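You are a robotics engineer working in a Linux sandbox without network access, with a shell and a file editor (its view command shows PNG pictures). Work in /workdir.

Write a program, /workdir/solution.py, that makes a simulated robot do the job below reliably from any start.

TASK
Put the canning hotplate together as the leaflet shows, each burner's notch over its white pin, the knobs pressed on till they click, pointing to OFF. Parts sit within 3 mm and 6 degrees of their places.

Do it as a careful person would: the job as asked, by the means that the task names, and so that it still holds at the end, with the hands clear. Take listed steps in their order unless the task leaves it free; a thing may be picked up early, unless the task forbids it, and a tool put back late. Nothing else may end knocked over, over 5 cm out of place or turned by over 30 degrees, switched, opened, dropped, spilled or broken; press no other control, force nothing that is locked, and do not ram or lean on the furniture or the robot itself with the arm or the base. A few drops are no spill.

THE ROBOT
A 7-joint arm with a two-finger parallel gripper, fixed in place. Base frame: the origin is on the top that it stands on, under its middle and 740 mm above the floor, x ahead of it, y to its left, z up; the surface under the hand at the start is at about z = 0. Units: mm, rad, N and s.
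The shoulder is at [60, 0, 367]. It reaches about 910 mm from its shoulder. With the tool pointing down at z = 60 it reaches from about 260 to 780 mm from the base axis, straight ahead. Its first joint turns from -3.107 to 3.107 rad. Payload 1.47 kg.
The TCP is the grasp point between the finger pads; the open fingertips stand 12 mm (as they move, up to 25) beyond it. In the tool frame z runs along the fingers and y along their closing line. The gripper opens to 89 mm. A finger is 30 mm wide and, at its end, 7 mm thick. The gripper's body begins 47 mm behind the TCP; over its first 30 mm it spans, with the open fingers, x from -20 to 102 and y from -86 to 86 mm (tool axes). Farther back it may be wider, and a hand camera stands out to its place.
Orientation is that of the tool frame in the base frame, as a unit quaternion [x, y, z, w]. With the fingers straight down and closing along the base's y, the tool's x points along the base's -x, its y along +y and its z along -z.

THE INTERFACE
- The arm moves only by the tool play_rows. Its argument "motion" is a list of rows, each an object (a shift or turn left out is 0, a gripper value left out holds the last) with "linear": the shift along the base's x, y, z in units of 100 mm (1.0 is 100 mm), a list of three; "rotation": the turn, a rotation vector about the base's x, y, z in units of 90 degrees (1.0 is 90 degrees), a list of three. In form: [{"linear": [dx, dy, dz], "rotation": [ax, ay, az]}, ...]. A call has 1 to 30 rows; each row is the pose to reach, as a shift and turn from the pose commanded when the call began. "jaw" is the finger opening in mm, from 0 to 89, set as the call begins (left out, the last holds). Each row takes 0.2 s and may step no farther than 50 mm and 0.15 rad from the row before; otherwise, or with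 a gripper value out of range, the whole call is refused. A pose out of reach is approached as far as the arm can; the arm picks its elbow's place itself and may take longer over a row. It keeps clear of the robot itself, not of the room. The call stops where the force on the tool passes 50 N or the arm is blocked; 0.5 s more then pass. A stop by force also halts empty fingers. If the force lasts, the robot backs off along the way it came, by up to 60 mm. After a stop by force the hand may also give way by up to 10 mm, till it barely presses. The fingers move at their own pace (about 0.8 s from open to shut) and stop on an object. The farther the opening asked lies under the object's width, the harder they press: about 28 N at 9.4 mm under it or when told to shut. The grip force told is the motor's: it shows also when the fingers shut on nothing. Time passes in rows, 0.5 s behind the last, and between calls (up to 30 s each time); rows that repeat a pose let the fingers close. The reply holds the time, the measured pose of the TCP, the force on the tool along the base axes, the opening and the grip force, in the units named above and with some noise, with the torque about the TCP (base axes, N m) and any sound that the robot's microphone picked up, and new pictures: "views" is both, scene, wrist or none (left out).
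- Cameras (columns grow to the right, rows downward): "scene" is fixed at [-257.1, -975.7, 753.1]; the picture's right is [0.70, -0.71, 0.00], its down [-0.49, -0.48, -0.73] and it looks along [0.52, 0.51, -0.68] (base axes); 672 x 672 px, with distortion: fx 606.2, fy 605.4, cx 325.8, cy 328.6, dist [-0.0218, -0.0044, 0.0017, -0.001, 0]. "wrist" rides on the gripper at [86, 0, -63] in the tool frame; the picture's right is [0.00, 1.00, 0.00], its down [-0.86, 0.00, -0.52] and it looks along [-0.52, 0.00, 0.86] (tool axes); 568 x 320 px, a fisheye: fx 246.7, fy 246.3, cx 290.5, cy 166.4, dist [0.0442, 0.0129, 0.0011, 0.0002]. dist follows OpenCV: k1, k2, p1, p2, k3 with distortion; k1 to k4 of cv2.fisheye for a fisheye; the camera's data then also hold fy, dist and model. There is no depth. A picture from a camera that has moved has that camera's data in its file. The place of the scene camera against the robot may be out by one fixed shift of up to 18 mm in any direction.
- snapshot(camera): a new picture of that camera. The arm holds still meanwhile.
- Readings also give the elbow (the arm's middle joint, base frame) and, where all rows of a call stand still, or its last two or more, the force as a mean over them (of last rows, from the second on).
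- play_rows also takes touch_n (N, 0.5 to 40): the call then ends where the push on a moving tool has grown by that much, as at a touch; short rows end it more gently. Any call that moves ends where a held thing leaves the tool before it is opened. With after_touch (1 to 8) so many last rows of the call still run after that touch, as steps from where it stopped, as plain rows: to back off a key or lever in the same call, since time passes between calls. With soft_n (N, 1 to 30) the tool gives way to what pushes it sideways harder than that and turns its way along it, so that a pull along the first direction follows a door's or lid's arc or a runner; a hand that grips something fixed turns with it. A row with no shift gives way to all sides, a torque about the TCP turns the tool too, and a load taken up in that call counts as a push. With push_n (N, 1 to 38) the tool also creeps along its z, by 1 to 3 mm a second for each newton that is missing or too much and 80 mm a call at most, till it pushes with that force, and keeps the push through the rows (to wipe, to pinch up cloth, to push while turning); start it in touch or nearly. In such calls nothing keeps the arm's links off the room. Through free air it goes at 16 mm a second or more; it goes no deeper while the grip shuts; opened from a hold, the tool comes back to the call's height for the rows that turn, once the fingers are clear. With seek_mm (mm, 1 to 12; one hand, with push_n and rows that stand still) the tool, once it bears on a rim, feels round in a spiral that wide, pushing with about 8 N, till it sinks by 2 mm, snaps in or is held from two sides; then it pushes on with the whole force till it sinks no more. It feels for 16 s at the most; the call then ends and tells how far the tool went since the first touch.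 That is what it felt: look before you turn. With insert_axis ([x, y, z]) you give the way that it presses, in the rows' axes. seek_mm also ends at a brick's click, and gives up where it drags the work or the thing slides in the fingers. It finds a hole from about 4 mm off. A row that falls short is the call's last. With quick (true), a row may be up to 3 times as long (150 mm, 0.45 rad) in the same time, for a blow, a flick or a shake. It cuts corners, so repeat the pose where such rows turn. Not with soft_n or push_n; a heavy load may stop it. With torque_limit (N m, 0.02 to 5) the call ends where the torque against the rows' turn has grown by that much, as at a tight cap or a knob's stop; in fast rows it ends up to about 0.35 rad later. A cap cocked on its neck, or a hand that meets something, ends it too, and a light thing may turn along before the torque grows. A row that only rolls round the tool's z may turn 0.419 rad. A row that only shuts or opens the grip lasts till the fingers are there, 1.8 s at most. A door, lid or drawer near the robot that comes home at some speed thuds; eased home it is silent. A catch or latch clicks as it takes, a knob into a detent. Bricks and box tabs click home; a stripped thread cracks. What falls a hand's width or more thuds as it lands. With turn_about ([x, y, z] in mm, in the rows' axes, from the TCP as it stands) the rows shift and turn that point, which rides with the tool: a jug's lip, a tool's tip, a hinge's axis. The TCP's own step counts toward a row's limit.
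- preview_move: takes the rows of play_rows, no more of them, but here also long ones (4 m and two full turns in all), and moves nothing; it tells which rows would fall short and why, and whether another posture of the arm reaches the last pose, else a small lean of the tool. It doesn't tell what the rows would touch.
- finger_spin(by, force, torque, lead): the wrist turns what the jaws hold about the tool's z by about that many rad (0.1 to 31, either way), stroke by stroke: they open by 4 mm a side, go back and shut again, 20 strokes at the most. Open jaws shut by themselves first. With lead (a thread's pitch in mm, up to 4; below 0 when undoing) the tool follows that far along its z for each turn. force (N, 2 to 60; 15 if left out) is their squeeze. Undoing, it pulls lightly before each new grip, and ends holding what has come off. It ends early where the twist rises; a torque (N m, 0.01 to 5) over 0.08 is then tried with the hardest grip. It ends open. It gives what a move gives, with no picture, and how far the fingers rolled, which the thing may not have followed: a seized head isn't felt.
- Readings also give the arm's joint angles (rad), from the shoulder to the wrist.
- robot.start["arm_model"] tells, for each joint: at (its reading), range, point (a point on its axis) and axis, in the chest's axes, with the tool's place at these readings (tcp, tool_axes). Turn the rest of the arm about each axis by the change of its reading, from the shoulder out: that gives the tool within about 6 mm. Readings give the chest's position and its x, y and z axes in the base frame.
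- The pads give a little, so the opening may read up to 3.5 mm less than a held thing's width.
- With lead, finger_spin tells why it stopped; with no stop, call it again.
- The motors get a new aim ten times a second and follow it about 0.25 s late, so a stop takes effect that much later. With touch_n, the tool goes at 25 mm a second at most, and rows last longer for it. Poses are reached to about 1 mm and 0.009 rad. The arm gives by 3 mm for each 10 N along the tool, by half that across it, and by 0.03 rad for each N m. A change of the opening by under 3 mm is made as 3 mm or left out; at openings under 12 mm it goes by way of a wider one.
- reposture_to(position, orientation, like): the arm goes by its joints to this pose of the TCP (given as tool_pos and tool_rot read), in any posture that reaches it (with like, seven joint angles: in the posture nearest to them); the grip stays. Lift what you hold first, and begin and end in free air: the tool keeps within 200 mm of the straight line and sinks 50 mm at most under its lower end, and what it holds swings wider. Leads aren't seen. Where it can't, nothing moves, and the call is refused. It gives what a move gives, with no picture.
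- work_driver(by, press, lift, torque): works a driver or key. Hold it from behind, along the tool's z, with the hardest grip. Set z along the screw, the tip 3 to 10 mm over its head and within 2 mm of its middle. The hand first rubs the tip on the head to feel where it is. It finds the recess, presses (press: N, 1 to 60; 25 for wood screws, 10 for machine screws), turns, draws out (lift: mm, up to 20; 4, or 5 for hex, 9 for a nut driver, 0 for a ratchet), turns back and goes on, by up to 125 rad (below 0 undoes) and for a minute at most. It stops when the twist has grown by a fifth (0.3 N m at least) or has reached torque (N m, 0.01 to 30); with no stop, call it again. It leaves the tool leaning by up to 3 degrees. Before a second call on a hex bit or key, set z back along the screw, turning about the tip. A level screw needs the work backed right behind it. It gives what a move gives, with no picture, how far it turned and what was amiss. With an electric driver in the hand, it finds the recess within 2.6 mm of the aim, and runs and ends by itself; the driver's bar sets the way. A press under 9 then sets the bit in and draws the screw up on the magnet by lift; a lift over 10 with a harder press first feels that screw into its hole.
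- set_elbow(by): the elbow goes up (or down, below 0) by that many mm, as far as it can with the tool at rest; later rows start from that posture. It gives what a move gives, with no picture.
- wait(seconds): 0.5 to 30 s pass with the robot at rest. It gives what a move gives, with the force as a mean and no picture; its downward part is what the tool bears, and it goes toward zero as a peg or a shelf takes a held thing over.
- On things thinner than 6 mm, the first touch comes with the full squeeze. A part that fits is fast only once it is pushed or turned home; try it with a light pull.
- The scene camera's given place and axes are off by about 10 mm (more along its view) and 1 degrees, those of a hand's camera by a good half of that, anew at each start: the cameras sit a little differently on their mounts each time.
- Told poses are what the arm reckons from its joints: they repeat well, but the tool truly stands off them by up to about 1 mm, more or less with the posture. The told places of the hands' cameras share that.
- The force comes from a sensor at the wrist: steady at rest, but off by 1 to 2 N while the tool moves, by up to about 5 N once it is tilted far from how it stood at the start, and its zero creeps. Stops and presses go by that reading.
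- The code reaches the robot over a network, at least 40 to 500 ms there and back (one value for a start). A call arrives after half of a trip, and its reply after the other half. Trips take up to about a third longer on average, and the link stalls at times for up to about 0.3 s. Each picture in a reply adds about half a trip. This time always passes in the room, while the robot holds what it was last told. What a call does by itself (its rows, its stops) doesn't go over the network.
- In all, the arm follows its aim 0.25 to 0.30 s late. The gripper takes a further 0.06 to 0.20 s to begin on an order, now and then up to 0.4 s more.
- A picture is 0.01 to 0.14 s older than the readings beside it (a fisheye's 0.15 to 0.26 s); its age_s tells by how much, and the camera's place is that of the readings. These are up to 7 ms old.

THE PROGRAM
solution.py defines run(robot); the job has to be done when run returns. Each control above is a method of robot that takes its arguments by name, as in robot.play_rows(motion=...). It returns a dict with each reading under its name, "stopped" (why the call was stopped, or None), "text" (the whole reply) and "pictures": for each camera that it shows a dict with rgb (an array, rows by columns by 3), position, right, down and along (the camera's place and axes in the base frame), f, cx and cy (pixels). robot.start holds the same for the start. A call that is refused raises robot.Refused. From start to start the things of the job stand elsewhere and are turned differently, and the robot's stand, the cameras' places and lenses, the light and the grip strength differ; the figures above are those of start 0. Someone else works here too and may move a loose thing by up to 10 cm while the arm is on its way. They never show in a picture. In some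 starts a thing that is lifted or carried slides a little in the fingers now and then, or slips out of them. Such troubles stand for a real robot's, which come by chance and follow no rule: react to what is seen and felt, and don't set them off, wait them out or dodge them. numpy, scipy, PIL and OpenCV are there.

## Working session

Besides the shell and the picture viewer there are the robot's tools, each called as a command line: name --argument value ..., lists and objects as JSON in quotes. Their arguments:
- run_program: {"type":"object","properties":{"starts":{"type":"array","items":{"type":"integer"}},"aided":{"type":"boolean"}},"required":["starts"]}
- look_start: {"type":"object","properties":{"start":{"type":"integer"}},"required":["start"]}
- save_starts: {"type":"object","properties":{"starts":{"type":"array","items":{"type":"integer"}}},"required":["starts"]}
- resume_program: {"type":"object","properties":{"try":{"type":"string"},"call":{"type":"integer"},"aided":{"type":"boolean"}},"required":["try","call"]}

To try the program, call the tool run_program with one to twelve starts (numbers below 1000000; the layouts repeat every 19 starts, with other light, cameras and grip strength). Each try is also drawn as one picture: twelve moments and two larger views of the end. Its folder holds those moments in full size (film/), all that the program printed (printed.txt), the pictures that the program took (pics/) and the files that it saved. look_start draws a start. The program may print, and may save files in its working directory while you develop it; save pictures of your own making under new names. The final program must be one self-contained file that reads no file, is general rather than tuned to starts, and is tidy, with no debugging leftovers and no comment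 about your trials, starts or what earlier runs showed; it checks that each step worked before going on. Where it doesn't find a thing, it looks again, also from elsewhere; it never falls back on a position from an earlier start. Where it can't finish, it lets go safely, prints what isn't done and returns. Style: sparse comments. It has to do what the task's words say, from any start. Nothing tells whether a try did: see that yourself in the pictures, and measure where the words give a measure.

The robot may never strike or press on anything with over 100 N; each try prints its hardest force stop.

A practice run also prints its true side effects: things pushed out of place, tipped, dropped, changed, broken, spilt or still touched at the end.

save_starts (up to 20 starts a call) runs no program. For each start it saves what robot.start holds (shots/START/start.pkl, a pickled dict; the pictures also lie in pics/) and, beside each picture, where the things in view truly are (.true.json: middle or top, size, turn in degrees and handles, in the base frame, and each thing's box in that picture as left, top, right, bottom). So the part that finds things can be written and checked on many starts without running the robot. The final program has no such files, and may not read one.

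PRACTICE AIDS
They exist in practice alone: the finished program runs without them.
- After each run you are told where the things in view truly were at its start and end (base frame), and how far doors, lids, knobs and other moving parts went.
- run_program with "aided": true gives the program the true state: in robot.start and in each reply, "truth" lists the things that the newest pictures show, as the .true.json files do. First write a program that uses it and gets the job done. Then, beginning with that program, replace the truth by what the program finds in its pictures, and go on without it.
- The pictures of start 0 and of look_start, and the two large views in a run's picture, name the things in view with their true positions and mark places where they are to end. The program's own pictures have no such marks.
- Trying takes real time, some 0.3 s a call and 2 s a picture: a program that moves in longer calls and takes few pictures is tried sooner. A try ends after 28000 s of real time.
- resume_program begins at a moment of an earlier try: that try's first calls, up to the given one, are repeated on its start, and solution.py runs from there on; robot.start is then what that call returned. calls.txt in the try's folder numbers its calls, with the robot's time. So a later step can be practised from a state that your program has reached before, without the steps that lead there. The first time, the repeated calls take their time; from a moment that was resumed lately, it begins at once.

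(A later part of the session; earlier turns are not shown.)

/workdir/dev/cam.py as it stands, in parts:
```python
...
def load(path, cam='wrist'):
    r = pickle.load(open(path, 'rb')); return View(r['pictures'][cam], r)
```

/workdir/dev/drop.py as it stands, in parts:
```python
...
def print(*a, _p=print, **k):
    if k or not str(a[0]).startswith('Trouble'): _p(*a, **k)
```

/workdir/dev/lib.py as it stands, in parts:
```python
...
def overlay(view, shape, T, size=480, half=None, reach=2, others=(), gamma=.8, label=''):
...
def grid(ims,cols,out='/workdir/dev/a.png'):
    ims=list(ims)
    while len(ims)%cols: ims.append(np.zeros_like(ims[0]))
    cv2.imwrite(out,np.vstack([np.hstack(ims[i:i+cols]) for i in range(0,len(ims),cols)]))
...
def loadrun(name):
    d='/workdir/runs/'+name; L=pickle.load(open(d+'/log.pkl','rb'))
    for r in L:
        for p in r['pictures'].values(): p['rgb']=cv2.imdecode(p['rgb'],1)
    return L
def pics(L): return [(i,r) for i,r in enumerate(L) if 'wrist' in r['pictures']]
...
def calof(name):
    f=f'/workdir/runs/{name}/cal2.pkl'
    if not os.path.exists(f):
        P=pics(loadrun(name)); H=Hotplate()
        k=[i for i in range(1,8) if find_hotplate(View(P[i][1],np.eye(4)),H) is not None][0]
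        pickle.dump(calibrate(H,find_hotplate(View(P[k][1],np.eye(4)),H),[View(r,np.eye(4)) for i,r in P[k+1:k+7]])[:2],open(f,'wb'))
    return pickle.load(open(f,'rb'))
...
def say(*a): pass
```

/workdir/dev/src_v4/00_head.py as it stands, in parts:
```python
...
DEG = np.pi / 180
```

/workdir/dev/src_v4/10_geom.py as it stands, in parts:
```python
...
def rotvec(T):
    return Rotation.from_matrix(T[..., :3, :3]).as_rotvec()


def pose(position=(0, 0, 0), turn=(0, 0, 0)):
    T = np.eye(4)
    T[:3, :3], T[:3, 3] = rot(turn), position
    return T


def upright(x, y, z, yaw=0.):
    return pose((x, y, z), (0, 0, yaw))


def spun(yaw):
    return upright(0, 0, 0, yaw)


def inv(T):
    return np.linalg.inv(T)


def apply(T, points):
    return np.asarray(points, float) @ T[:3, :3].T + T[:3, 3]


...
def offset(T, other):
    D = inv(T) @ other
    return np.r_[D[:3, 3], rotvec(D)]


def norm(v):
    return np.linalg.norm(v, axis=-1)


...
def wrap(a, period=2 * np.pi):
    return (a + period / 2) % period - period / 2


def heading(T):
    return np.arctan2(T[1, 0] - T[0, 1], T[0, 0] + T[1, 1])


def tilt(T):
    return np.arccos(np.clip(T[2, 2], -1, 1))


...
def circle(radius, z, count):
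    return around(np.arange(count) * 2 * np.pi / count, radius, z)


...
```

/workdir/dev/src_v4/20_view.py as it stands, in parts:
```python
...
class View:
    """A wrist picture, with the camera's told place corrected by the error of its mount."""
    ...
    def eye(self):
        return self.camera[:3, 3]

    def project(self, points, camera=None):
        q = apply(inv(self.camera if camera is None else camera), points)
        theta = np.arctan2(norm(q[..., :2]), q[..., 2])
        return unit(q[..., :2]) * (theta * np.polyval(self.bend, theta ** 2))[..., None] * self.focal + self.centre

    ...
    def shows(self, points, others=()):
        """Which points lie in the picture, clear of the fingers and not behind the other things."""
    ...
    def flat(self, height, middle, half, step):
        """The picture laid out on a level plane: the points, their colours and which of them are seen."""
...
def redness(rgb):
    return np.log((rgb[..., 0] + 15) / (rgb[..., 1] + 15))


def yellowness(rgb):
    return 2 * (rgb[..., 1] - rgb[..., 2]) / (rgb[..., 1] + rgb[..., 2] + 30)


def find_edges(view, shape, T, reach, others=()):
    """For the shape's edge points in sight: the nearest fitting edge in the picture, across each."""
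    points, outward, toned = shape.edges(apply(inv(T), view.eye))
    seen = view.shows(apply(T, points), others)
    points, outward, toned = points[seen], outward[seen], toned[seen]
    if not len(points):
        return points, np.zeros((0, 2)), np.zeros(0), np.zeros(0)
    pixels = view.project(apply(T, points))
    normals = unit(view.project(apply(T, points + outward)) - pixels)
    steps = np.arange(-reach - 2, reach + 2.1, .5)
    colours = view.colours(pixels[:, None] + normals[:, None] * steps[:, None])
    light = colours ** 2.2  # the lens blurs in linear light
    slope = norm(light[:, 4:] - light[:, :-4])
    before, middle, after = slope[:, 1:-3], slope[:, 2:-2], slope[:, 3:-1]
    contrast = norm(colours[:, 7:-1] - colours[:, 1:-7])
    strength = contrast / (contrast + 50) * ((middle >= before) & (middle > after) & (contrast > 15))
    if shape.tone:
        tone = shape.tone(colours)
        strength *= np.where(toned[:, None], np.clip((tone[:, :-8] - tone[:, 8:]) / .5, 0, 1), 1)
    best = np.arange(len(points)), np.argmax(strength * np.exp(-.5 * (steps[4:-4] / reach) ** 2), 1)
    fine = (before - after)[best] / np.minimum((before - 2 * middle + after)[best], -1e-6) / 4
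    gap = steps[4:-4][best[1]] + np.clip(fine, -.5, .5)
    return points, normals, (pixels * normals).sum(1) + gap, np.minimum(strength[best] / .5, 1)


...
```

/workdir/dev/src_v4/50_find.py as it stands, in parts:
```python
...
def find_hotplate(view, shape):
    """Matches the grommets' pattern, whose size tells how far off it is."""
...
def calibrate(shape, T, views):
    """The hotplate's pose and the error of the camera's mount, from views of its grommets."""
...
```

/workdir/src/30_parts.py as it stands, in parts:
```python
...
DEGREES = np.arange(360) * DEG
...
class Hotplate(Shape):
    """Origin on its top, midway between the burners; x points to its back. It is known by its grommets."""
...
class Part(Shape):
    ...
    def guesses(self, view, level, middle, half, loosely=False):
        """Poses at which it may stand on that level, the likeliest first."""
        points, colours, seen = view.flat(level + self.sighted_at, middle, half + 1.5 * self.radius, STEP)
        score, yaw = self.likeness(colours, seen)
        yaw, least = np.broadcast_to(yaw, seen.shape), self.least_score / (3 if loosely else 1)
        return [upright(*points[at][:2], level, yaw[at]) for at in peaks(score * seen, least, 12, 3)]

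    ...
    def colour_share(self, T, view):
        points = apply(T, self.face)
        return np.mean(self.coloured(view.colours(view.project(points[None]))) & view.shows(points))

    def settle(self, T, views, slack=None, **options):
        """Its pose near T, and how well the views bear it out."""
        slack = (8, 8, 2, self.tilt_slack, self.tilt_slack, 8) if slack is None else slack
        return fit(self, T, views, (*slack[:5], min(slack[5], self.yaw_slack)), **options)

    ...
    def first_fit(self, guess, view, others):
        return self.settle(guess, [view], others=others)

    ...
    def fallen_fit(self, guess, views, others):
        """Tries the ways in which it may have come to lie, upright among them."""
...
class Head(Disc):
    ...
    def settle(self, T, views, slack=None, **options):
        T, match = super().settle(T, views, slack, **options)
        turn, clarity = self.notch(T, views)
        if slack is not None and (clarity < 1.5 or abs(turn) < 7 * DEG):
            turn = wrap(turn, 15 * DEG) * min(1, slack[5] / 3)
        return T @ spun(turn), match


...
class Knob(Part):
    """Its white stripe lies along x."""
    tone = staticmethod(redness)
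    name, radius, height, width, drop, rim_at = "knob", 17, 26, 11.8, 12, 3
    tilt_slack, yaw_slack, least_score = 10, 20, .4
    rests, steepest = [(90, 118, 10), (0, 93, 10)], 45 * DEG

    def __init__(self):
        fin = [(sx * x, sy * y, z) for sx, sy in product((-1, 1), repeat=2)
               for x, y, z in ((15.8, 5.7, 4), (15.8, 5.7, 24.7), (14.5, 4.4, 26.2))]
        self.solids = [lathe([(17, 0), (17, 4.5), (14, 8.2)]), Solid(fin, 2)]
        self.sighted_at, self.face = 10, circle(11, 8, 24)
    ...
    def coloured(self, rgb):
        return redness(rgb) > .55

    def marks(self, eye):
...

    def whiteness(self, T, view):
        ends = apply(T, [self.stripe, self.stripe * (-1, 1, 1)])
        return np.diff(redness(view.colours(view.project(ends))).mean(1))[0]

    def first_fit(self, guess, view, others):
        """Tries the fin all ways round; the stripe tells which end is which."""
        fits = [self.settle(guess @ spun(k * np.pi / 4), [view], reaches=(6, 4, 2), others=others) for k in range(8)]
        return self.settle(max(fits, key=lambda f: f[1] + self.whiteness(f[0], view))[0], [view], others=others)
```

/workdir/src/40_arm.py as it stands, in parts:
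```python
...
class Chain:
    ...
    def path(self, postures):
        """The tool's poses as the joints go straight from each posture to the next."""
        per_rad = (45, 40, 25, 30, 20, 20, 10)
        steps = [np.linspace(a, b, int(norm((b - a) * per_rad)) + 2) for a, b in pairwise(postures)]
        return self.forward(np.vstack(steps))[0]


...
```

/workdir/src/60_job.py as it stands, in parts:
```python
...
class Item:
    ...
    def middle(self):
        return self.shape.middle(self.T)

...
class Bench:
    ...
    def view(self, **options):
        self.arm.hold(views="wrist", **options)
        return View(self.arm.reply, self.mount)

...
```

View /workdir/dev/a.png

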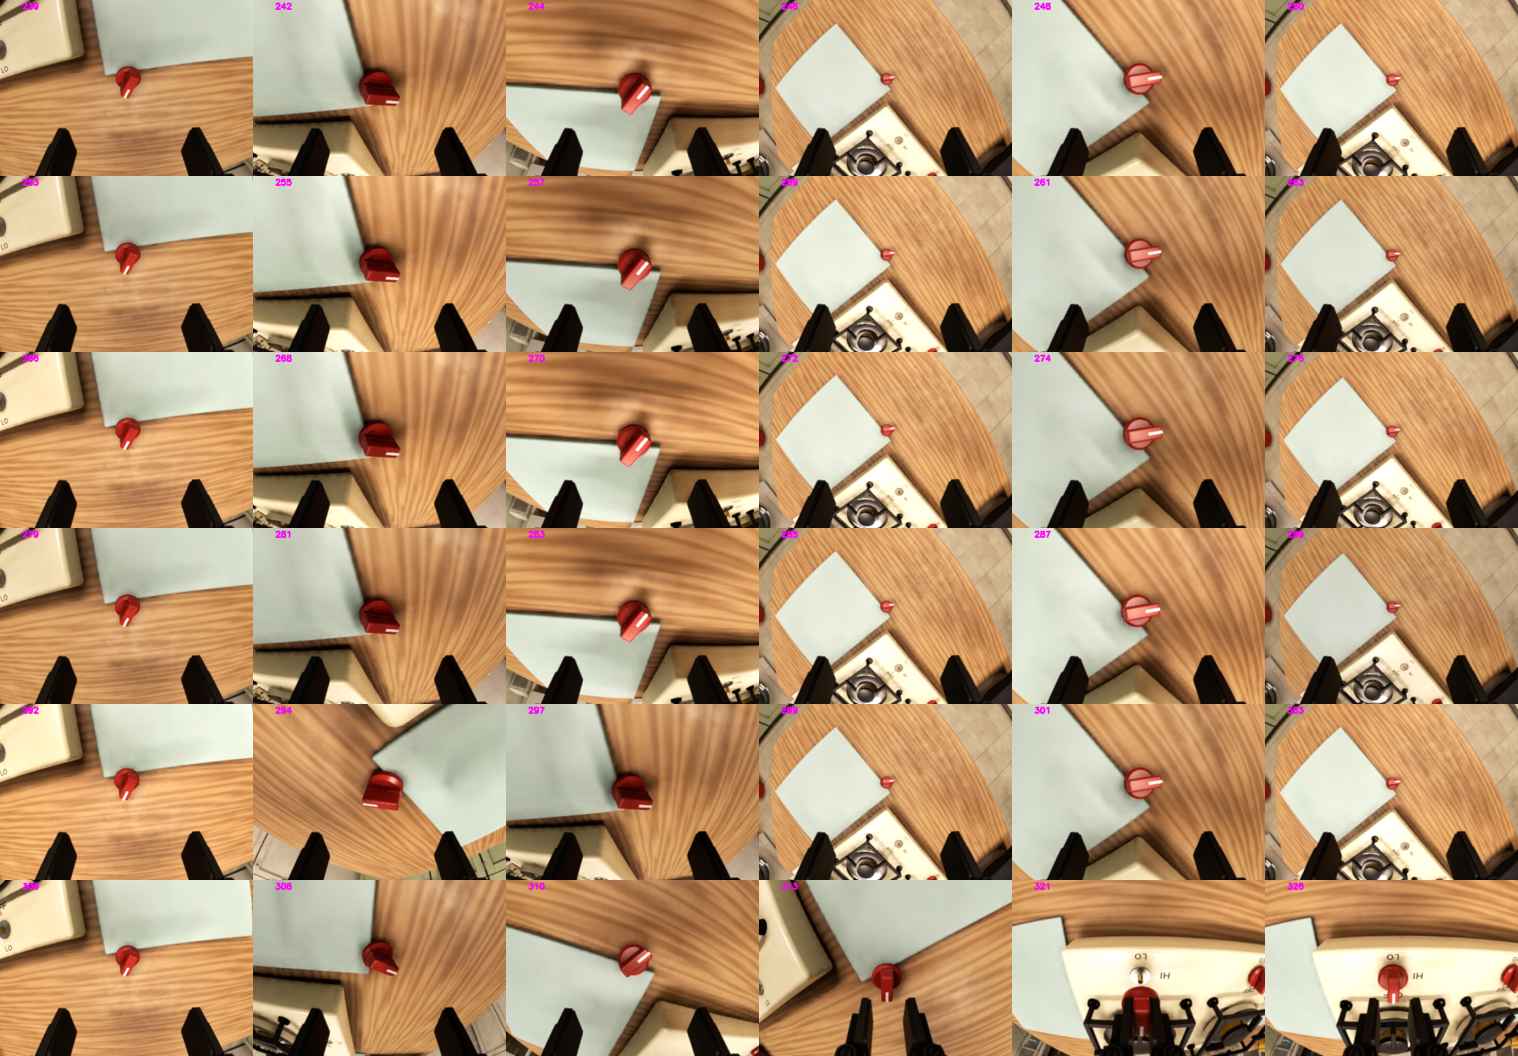

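```bash
cd /workdir/dev; cat >> lib.py <<'E'
import json
def plain(run):
    """wrist pictures of a run without a log: {number: reply}"""
    out={}
    for f in sorted(glob.glob(f'/workdir/runs/{run}/pics/*wrist.png')):
        j=json.load(open(f[:-3]+'json')); j['rgb']=cv2.imread(f)[:,:,::-1].copy()
        cam=pose(j['position'],rotvec(np.array([j['right'],j['down'],j['along']]).T))
        if not out: TC=inv(pose([93.5,-415.7,343.1],(0,np.pi,0)))@cam; TC=pose([86,0,-63],rotvec(np.array([[0,1,0],[-.857,0,-.515],[-.515,0,.857]]).T))
        T=cam@inv(TC); out[int(f.split('/')[-1][:3])]=dict(pictures=dict(wrist=j),tool_pos=T[:3,3],tool_rot=Rotation.from_matrix(T[:3,:3]).as_quat(),width=89)
    return out
def plaincal(R):
    P=list(R.values()); H=Hotplate()
    k=[i for i in range(1,8) if find_hotplate(View(P[i],np.eye(4)),H) is not None][0]
    return calibrate(H,find_hotplate(View(P[k],np.eye(4)),H),[View(r,np.eye(4)) for r in P[k+1:k+7]])
E
cat > g18.py <<'E'
from lib import *
R=plain('039_start103'); plate,mount,m=plaincal(R); print(plate[:3,3],m, list(R)[-48:])
knob=Knob(); V=lambda i:View(R[i],mount); ims=[]
def show(tag_,T,m,v): print(tag_,knob.middle(T),'tilt',round(tilt(T)/DEG),'yaw',round(heading(T)/DEG),'m',round(m,2),'col',round(knob.colour_share(T,v),2))
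for i,levels in ((246,(0,8,58,70)),(248,(0,8)),(250,(0,8,58,70)),(253,(0,8))):
    v=V(i); F=[knob.fallen_fit(T,[v],[]) for z in levels for T in knob.guesses(v,z,np.array([114,-568,0]),150,True)]
    for T,m in F: show(i,T,m,v)
    T,m=max(F,key=match_of); ims.append(overlay(v,knob,T,300,label=f'{i} {m:.2f}'))
views=[V(253),V(255),V(257)]
T2,m=knob.fallen_fit(T,views,[]); show('study',T2,m,v); ims+=[overlay(v,knob,T2,300,label=f'{m:.2f}') for v in views]
T3,m=knob.fallen_fit(upright(114,-568,4),views,[]); show('study true',T3,m,v); ims+=[overlay(v,knob,T3,300,label=f'{m:.2f}') for v in views]
grid(ims,5)
E
python3 g18.py
```

```text
[ 303.7  -340.16   58.22] 1.0 [207, 216, 222, 226, 229, 235, 237, 239, 242, 244, 246, 248, 250, 253, 255, 257, 259, 261, 263, 266, 268, 270, 272, 274, 276, 279, 281, 283, 285, 287, 289, 292, 294, 297, 299, 301, 303, 306, 308, 310, 313, 321, 326, 329, 331, 335, 337, 339]
246 [ 114.3  -568.04   10.56] tilt 169 yaw -124 m 0.89 col 0.92
246 [ 115.57 -568.11   21.98] tilt 4 yaw 166 m 0.86 col 0.92
246 [ 114.1  -566.02   57.65] tilt 19 yaw 178 m 0.78 col 0.92
246 [ 120.34 -571.68   67.26] tilt 24 yaw 68 m 0.61 col 0.96
248 [ 116.05 -564.05    3.98] tilt 151 yaw 177 m 0.83 col 0.29
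248 [ 115.8  -563.52    1.92] tilt 150 yaw 170 m 0.78 col 0.25
250 [ 112.81 -568.48   10.21] tilt 160 yaw -118 m 0.88 col 0.92
250 [ 116.16 -568.12   22.22] tilt 3 yaw 171 m 0.87 col 0.92
250 [ 115.82 -567.09   59.91] tilt 13 yaw 170 m 0.76 col 0.88
250 [ 114.46 -568.37   71.54] tilt 9 yaw 147 m 0.65 col 0.92
253 [ 115.32 -565.08   18.04] tilt 15 yaw 178 m 0.76 col 1.0
253 [ 115.59 -565.16   19.15] tilt 15 yaw 178 m 0.77 col 1.0
study [ 112.8  -567.49   17.33] tilt 22 yaw 64 m 0.48 col 1.0
study true [ 112.74 -567.54   17.39] tilt 22 yaw 38 m 0.46 col 1.0
```

View /workdir/dev/a.png

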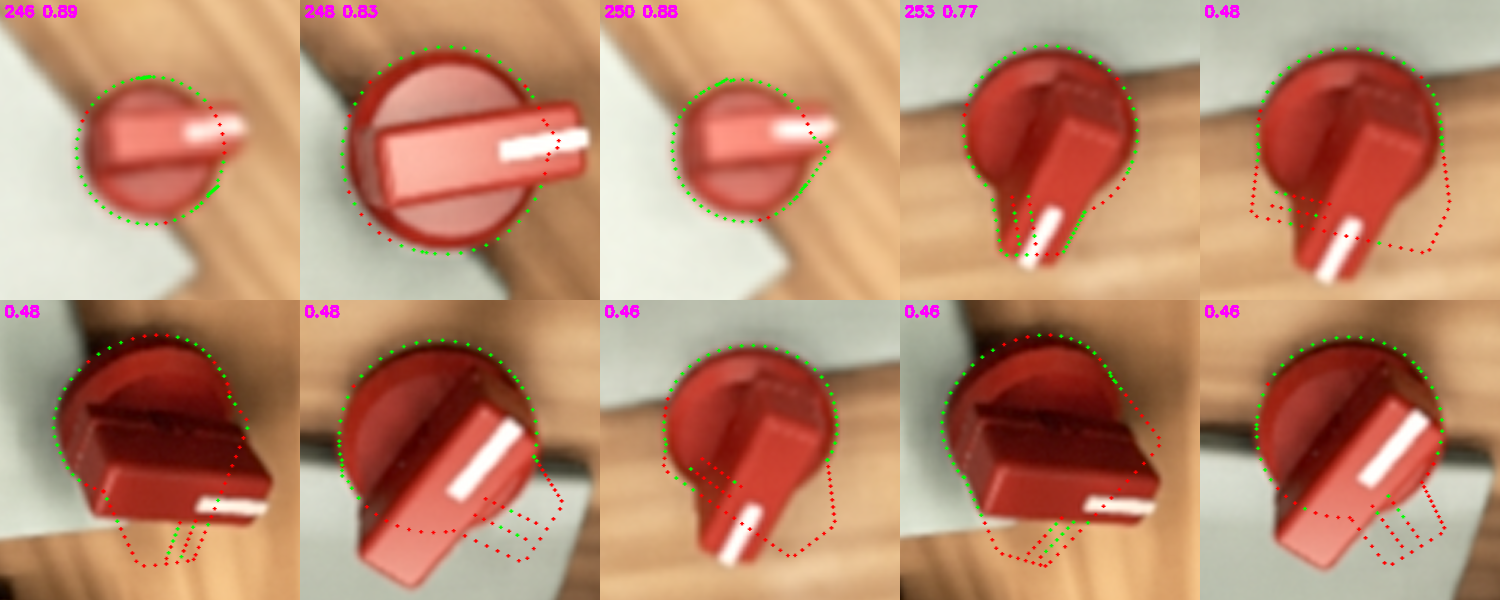

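```bash
cd /workdir/dev; cat > g19.py <<'E'
from lib import *
knob=Knob(); ims=[]
for run,true in (('039_start109',(116,-585,18,218)),('039_start103',(114,-568,18,149))):
    R=plain(run); plate,mount,m=plaincal(R); K=list(R)
    K=K[-20:-7] if '109' in run else [226,229,235,237]
    for i in K:
        v=View(R[i],mount); 
        if norm(v.eye-true[:3])>230: continue
        F=[knob.first_fit(T,v,[]) for z in (0,8) for T in knob.guesses(v,z,np.array(true[:3]),100)]
        if not F: continue
        T,m=max(F,key=match_of); print(run,i,knob.middle(T),'tilt',round(tilt(T)/DEG),'yaw',round(heading(T)/DEG)%360,true[3],round(m,2))
        ims.append(overlay(v,knob,T,250,label=f'{run[-3:]} {i} {m:.2f}'))
grid(ims,5)
E
python3 g19.py; tail -75 /workdir/runs/039_start109/calls.txt | head -50 | tr '\n' ';'
```

```text
039_start109 254 [ 120.25 -584.9    19.33] tilt 28 yaw 125 218 0.49
039_start109 256 [ 117.25 -584.11   14.18] tilt 29 yaw 32 218 0.61
039_start109 272 [ 119.77 -585.85   14.46] tilt 9 yaw 179 218 0.75
039_start109 274 [ 120.05 -584.46   17.71] tilt 28 yaw 126 218 0.48
039_start109 277 [ 117.4  -584.51   14.43] tilt 26 yaw 34 218 0.58
039_start109 295 [ 116.07 -586.26   13.98] tilt 7 yaw 181 218 0.8
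039_start109 297 [ 117.24 -587.93   14.71] tilt 33 yaw 212 218 0.42
039_start109 299 [ 115.49 -589.52   13.97] tilt 22 yaw 140 218 0.51
039_start109 303 [ 113.1  -587.52   18.57] tilt 18 yaw 172 218 0.93
039_start103 226 [ 116.89 -567.06   18.51] tilt 6 yaw 173 149 0.78
039_start103 229 [ 113.32 -567.23   18.92] tilt 18 yaw 141 149 0.94
039_start103 235 [ 114.51 -566.62   18.88] tilt 15 yaw 316 149 0.65
209 397.5 s reposture_to;210 398.3 s play_rows;211 404.5 s reposture_to;212 405.3 s play_rows;213 408.4 s reposture_to;214 409.2 s play_rows;215 411.7 s reposture_to;216 412.5 s play_rows;217 420.3 s play_rows;218 422.1 s reposture_to;219 424.7 s play_rows;220 425.7 s play_rows;221 426.9 s play_rows;222 428.1 s play_rows;223 429.7 s play_rows;224 430.9 s reposture_to;225 432.7 s reposture_to;226 433.6 s reposture_to;227 434.7 s play_rows;228 438.0 s reposture_to;229 438.8 s play_rows;230 444.4 s reposture_to;231 445.1 s play_rows;232 448.2 s reposture_to;233 449.0 s play_rows;234 451.5 s reposture_to;235 452.3 s play_rows;236 458.3 s play_rows;237 459.3 s reposture_to;238 461.1 s reposture_to;239 462.0 s reposture_to;240 464.6 s play_rows;241 466.4 s play_rows;242 467.6 s play_rows;243 469.4 s play_rows;244 471.0 s play_rows;245 472.2 s reposture_to;246 474.1 s reposture_to;247 474.9 s reposture_to;248 476.3 s play_rows;249 480.0 s reposture_to;250 480.8 s play_rows;251 486.8 s reposture_to;252 487.6 s play_rows;253 491.2 s reposture_to;254 492.0 s play_rows;255 494.5 s reposture_to;256 495.3 s play_rows;257 498.7 s play_rows;258 501.6 s reposture_to;
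```

View /workdir/dev/a.png

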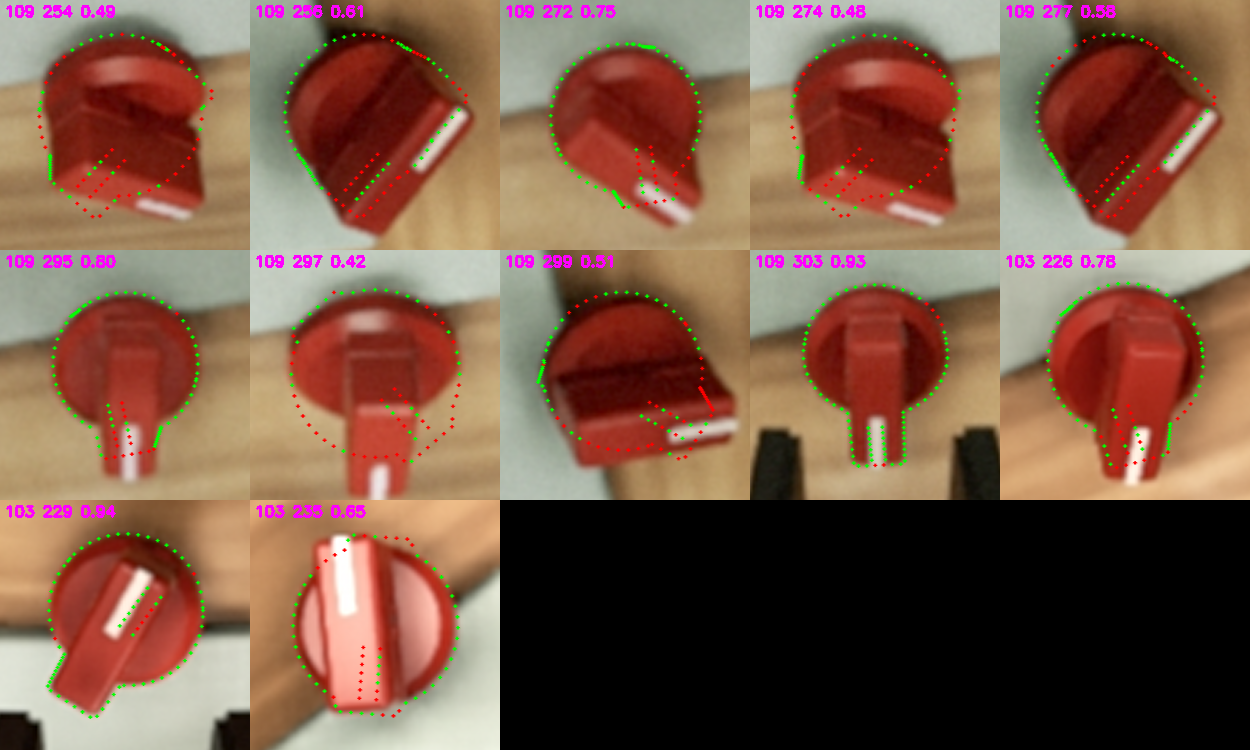

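```bash
cd /workdir/dev; cat > k1.py <<'E'
from lib import *
knob=Knob(); C=[]
for n in sorted(os.listdir('/workdir/runs')):
    if not ('020'<=n[:3]<='037') or not os.path.exists(f'/workdir/runs/{n}/log.pkl'): continue
    try:
        L=loadrun(n)
        if 'truth' not in L[0]: continue
        plate,mount=calof(n)
    except Exception as e: continue
    for i,r in pics(L)[7:]:
        v=View(r,mount)
        for t in r.get('truth',[]):
            c=np.array(t['centre'])
            if 'knob' in t['name'] and c[2]<30 and norm(v.eye-c)<250 and norm((v.project(c)-(290,160))/(150,100))<1 and v.shows(c[None]+circle(20,0,8)).all() and r['grasp_force']<5:
                C.append((f'{n} {i}',{k:r[k] for k in('pictures','tool_pos','tool_rot','width')},mount,c,(t['yaw']+90)%360,t['tilt']))
for run,c,sets in (('039_start109',(116,-585,18),(((254,256,272,274,277),218),((295,297,299,303),172))),('039_start103',(114,-568,18),(((226,229,235,239,242,244,248,253,255,257,294,308,310,313),149),))):
    R=plain(run); plate,mount,m=plaincal(R)
    for K,yaw in sets: C+=[(f'{run} {i}',R[i],mount,np.array(c),yaw,22) for i in K]
pickle.dump(C,open('knobs.pkl','wb'))
import collections; print(len(C),sorted(collections.Counter(int(c[5]//10*10) for c in C).items()))
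E
timeout 570 python3 k1.py
```

```text
527 [(0, 395), (10, 11), (20, 41), (90, 3), (100, 19), (110, 52), (120, 6)]
```

```bash
cd /workdir/dev; cat > k2.py <<'E'
from lib import *
import multiprocessing as mp, time
C=pickle.load(open('knobs.pkl','rb')); flat=[c for c in C if c[5]<10][::4]; lean=[c for c in C if 10<=c[5]<45]
if len(sys.argv)>1: exec(open(sys.argv[1]).read())
knob=Knob()
def job(c):
    n,r,mount,cen,yaw,tl=c; v=View(r,mount); t0=time.process_time()
    F=[knob.first_fit(T,v,[]) for z in (0,8) for T in knob.guesses(v,z,cen,60)[:1]]
    if not F: return n,None,0,0,0,0,0,0
    T,m=max(F,key=match_of)
    return n,T,m,abs(wrap(heading(T)/DEG-yaw,360)),abs(tilt(T)/DEG-tl),norm((knob.middle(T)-cen)[:2]),knob.colour_share(T,v),time.process_time()-t0
ims=[]
with mp.Pool(2) as p:
    for name,S in (('flat',flat),('lean',lean)):
        R=p.map(job,S); good=[r[1] is not None and r[3]<12 and r[4]<10 for r in R]
        print(name,len(S),'good',sum(good),'none',sum(r[1] is None for r in R),'bad accepted',sum((not g) and r[2]>=.7 for g,r in zip(good,R)),'good rejected',sum(g and r[2]<.7 for g,r in zip(good,R)),'colour',sum(g and r[6]<.5 for g,r in zip(good,R)),'t %.2f'%np.mean([r[7] for r in R]),'good m',np.percentile([r[2] for g,r in zip(good,R) if g],[0,5,20,50]),'bad m',sorted(round(float(r[2]),2) for g,r in zip(good,R) if not g)[-8:])
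        for g,r,c in zip(good,R,S):
            if not g and r[1] is not None and len(ims)<18: ims.append(overlay(View(c[1],c[2]),knob,r[1],220,label=f'{r[0][:3]}{r[0][9:]} {r[2]:.2f} {r[3]:.0f} {r[4]:.0f}'))
if ims: grid(ims,6)
E
time python3 k2.py
```

```text
flat 99 good 73 none 0 bad accepted 13 good rejected 0 colour 3 t 0.22 good m [0.83 0.87 0.95 0.98] bad m [0.77, 0.77, 0.77, 0.77, 0.78, 0.78, 0.8, 0.81]
lean 52 good 8 none 1 bad accepted 12 good rejected 1 colour 0 t 0.21 good m [0.52 0.62 0.83 0.88] bad m [0.76, 0.77, 0.78, 0.78, 0.78, 0.79, 0.8, 0.84]
real	0m18.729s
user	0m34.103s
sys	0m0.398s
```

```bash
cd /workdir/dev; cat > v1.py <<'E'
def first_fit(self, guess, view, others):
    fits = [self.settle(guess @ spun(k * np.pi / 4), [view], reaches=(6, 4, 2), others=others) for k in range(8)]
    return self.settle(max(fits, key=lambda f: f[1] + np.clip(self.whiteness(f[0], view),-.1,.1))[0], [view], others=others)
Knob.first_fit=first_fit
E
cat > v2.py <<'E'
def first_fit(self, guess, view, others):
    middle = pose(self.middle(guess))
    leans = [np.zeros(3), *circle(22 * DEG, 0, 5)]
    starts = [middle @ pose(turn=lean) @ upright(0, 0, -self.height / 2, yaw) for lean in leans for yaw in DEGREES[::45]]
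    fits = [self.settle(T, [view], (8,8,2,10,10,20), reaches=(9, 5, 2), others=others, anchor=middle) for T in starts]
    return self.settle(max(fits, key=lambda f: f[1] + np.clip(self.whiteness(f[0], view),-.1,.1))[0], [view], others=others)
Knob.first_fit=first_fit
E
python3 k2.py v1.py; python3 k2.py v2.py
```

```text
flat 99 good 85 none 0 bad accepted 12 good rejected 0 colour 4 t 0.21 good m [0.77 0.85 0.94 0.98] bad m [0.76, 0.76, 0.77, 0.77, 0.77, 0.78, 0.81, 0.83]
lean 52 good 13 none 1 bad accepted 15 good rejected 1 colour 0 t 0.20 good m [0.68 0.73 0.82 0.91] bad m [0.78, 0.78, 0.78, 0.79, 0.79, 0.8, 0.81, 0.85]
flat 99 good 94 none 0 bad accepted 4 good rejected 0 colour 4 t 1.02 good m [0.81 0.84 0.95 0.99] bad m [0.68, 0.74, 0.76, 0.84, 0.85]
lean 52 good 32 none 1 bad accepted 16 good rejected 0 colour 1 t 0.99 good m [0.75 0.77 0.87 0.92] bad m [0.78, 0.79, 0.79, 0.8, 0.8, 0.81, 0.83, 0.86]
```

View /workdir/dev/a.png

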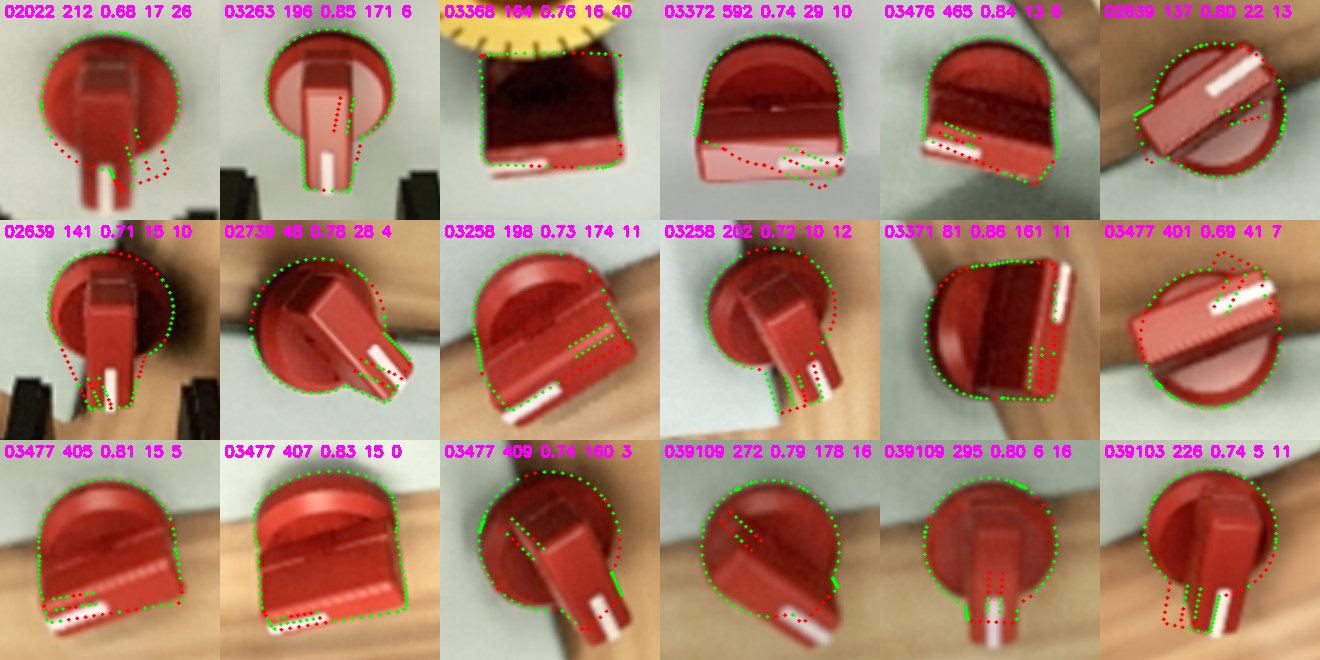

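```bash
cd /workdir/dev; cat > v3.py <<'E'
def ruddy(rgb): return redness(rgb) - yellowness(rgb)
def shadows(self, middle, view):
    eye = view.eye - middle
    _, colours, seen = view.flat(middle[2], middle, 52, 1.)
    red = (np.clip((ruddy(colours) - TH) * GAIN, -1, 1) * seen).astype(np.float32)
    stripe = np.array(list(product((3.5, 15.5), (-1.2, 1.2), [26.2])))
    for lean, yaw in product([np.zeros(3), *circle(12 * DEG, 0, 6), *circle(24 * DEG, 0, 12)], DEGREES[::15]):
        T, shadow = pose(turn=lean) @ upright(0, 0, -self.height / 2, yaw), np.zeros((81, 81), np.float32)
        for corners, weight in ((self.solids[0].corners, 1), (self.solids[1].corners, 1), (stripe, SW)):
            corners = apply(T, corners)
            cast = corners - (corners - eye) * corners[:, 2:] / (corners[:, 2:] - eye[2])
            cv2.fillConvexPoly(shadow, cv2.convexHull(np.int32((cast[:, 1::-1] + 40) * 16)), weight, shift=4)
        _, score, _, (y, x) = cv2.minMaxLoc(cv2.matchTemplate(red, shadow, cv2.TM_CCORR))
        yield pose(middle + (x - 12, y - 12, 0)) @ T, score
def first_fit(self, guess, view, others):
    starts = sorted(shadows(self, self.middle(guess), view), key=match_of)[-NB:]
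    return max((self.settle(T, [view], reaches=(4, 3, 2, 2), others=others) for T, _ in starts), key=match_of)
TH,GAIN,SW,NB=.2,6,-2,4
Knob.first_fit=first_fit
E
python3 k2.py v3.py; cat v3.py > v4.py; cat >> v4.py <<'E'
Knob.tone=staticmethod(ruddy); Knob.coloured=lambda s,rgb: ruddy(rgb)>.25
E
python3 k2.py v4.py
```

```text
flat 99 good 98 none 0 bad accepted 1 good rejected 0 colour 5 t 0.82 good m [0.85 0.91 0.97 0.99] bad m [0.9]
lean 52 good 51 none 1 bad accepted 0 good rejected 0 colour 2 t 0.81 good m [0.81 0.86 0.91 0.94] bad m [0.0]
flat 99 good 98 none 0 bad accepted 1 good rejected 0 colour 2 t 0.78 good m [0.88 0.92 0.98 1.  ] bad m [0.91]
lean 52 good 52 none 0 bad accepted 0 good rejected 0 colour 0 t 0.77 good m [0.81 0.89 0.93 0.95] bad m []
```

View /workdir/dev/a.png

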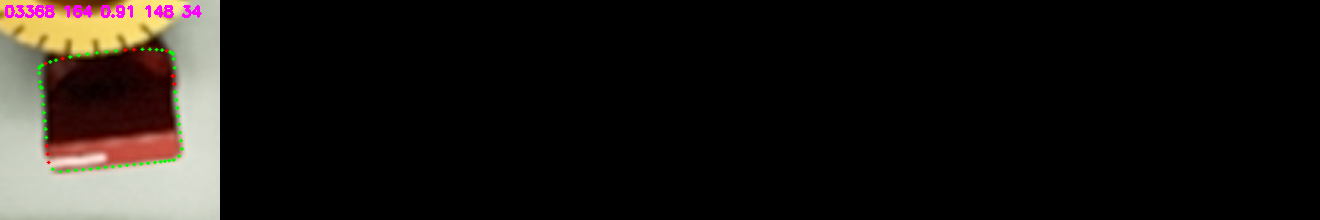

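```bash
cd /workdir; python3 - <<'E'
def sub(f,a,b,n=1):
    s=open(f).read(); assert s.count(a)==n,(f,a,s.count(a)); open(f,'w').write(s.replace(a,b))
P='src/30_parts.py'; V='src/20_view.py'
sub(V,'''def find_edges(''','''def ruddiness(rgb):
    """Sets red paint off from wood, even where glare pales it."""
    return redness(rgb) - yellowness(rgb)


def find_edges(''')
sub(P,'''    tone = staticmethod(redness)
''','''    tone = staticmethod(ruddiness)
''')
sub(P,'''        return redness(rgb) > .55
''','''        return ruddiness(rgb) > .25
''')
s=open(P).read(); i=s.index('    def whiteness(')
s=s[:i]+'''    def silhouettes(self, middle, view):
        """For many turns and leans: the pose at which it covers the red patch best, and how well."""
        eye, (_, colours, seen) = view.eye - middle, view.flat(middle[2], middle, 52, 1.)
        red = (np.clip((ruddiness(colours) - .2) * 6, -1, 1) * seen).astype(np.float32)
        layers = [(solid.corners, 1) for solid in self.solids] + [(list(product((3.5, 15.5), (-1.2, 1.2), [26.2])), -2)]
        for lean, yaw in product([np.zeros(3), *circle(12 * DEG, 0, 6), *circle(24 * DEG, 0, 12)], DEGREES[::15]):
            T, mask = pose(turn=lean) @ upright(0, 0, -self.height / 2, yaw), np.zeros((81, 81), np.float32)
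            for corners, weight in layers:
                corners = apply(T, corners)
                cast = corners - (corners - eye) * corners[:, 2:] / (corners[:, 2:] - eye[2])
                cv2.fillConvexPoly(mask, cv2.convexHull(np.int32((cast[:, 1::-1] + 40) * 16)), weight, shift=4)
            _, score, _, (y, x) = cv2.minMaxLoc(cv2.matchTemplate(red, mask, cv2.TM_CCORR))
            yield pose(middle + (x - 12, y - 12, 0)) @ T, score

    def first_fit(self, guess, view, others):
        starts = sorted(self.silhouettes(self.middle(guess), view), key=match_of)[-4:]
        return max((self.settle(T, [view], reaches=(4, 3, 2, 2), others=others) for T, _ in starts), key=match_of)
'''
open(P,'w').write(s)
E
cd dev; python3 k2.py; cat > k3.py <<'E'
from lib import *
import re, multiprocessing as mp
class Old(Knob):
    tone=staticmethod(redness)
K=dict(old=Old(),new=Knob())
def job(n):
    L=loadrun(n); plate,mount=calof(n); S=open(f'/workdir/runs/{n}/say.txt').read(); out=[]
    for i,r in pics(L)[7:]:
        v=View(r,mount)
        for t in r.get('truth',[]):
            c=np.array(t['centre'])
            if 'knob' in t['name'] and c[2]>65 and t['tilt']<3 and norm(v.eye-c)<200 and norm((v.project(c)-(290,160))/(150,130))<1:
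                kind='hand' if r['grasp_force']>8 else 'seat'
                if kind=='hand' and norm(c-r['tool_pos'])>40: continue
                T0=upright(*c[:2],c[2]-13,(t['yaw']+90)*DEG); row=[kind]
                for k in K.values():
                    T,m=k.settle(T0,[v],(1,.5,1,1,1,1) if kind=='hand' else (2,2,1.5,2,2,3),reaches=(3,2,2) if kind=='hand' else (8,5,3,2,2))
                    e=offset(T0,T); row+=[m,norm(e[:3]),norm(e[3:])/DEG]
                out.append(row)
    return out
names=[n for n in sorted(os.listdir('/workdir/runs')) if n[:3] in('032','034','037')]
with mp.Pool(2) as p: R=sum(p.map(job,names),[])
for kind in ('hand','seat'):
    A=np.array([r[1:] for r in R if r[0]==kind]); print(kind,len(A)); print(np.percentile(A,[0,10,50,90,100],axis=0))
E
timeout 500 python3 k3.py
```

```text
flat 99 good 98 none 0 bad accepted 1 good rejected 0 colour 2 t 0.79 good m [0.88 0.92 0.98 1.  ] bad m [0.91]
lean 52 good 52 none 0 bad accepted 0 good rejected 0 colour 0 t 0.78 good m [0.81 0.89 0.93 0.95] bad m []
hand 39
[[0.71 0.17 0.14 0.64 0.2  0.17]
 [0.79 0.49 0.25 0.81 0.55 0.24]
 [0.95 0.89 0.53 0.96 0.85 0.53]
 [1.   1.38 1.08 1.   1.37 1.08]
 [1.   1.67 4.19 1.   1.68 4.17]]
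seat 106
[[0.62 0.18 0.09 0.62 0.18 0.12]
 [0.77 0.36 0.38 0.77 0.4  0.36]
 [0.96 0.82 0.84 0.97 0.81 0.82]
 [1.   1.42 1.69 1.   1.41 1.74]
 [1.   1.92 7.1  1.   1.93 7.11]]
```

```bash
cd /workdir; ls; ls src dev; wc -l src/*.py solution.py; cat dev/build.sh; diff <(cat dev/final_v2.py) solution.py && echo same
```

```text
__pycache__
dev
pics
runs
shots
solution.py
src
start0
dev:
a.png
armlib.py
b.png
ba1.py
base.py
base2.py
base3.py
base4.py
build.sh
c.png
cal17.pkl
cam.py
caps.pkl
cases.pkl
chk.py
crop.py
drop.py
e1.py
e2.py
e3.py
e4.py
e5.py
e6.py
e7.py
f.sh
f1.py
f2.py
f3.py
f4.py
fall.py
final_v1.py
final_v2.py
fing.py
g1.py
g10.py
g11.py
g12.py
g13.py
g14.py
g15.py
g16.py
g17.py
g18.py
g19.py
g2.py
g3.py
g4.py
g5.py
g6.py
g7.py
g8.py
g9.py
h1.py
k1.py
k2.py
k3.py
kin.py
knobs.pkl
lib.py
log.py
m0.png
m12.png
m18.png
m6.png
mm.py
mont.py
prof.py
resume.py
s.sh
scatter.py
sh.py
src_v1
src_v2
src_v3
src_v4
t1.py
t10.py
t11.py
t12.py
t13.py
t14.py
t2.py
t3.py
t4.py
t5.py
t6.py
t7.py
t8.py
t9.py
topple.py
v1.py
v2.py
v3.py
v4.py
w0.png
w1.png
x1.py
x10.py
x2.py
x3.py
x4.py
x5.py
x6.py
x7.py
x8.py
x9.py
z.png
z2.png

src:
00_head.py
10_geom.py
20_view.py
25_room.py
30_parts.py
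40_arm.py
50_find.py
60_job.py
    14 src/00_head.py
    90 src/10_geom.py
   215 src/20_view.py
    65 src/25_room.py
   367 src/30_parts.py
   190 src/40_arm.py
    64 src/50_find.py
   548 src/60_job.py
  1514 solution.py
  3067 total
#!/bin/bash
cd /workdir
if [ "$1" = final ]; then cat src/*.py | grep -v '# DEV$' > solution.py; else cat src/*.py dev/log.py > solution.py; fi
python3 -m py_compile solution.py && wc -l solution.py
same
```

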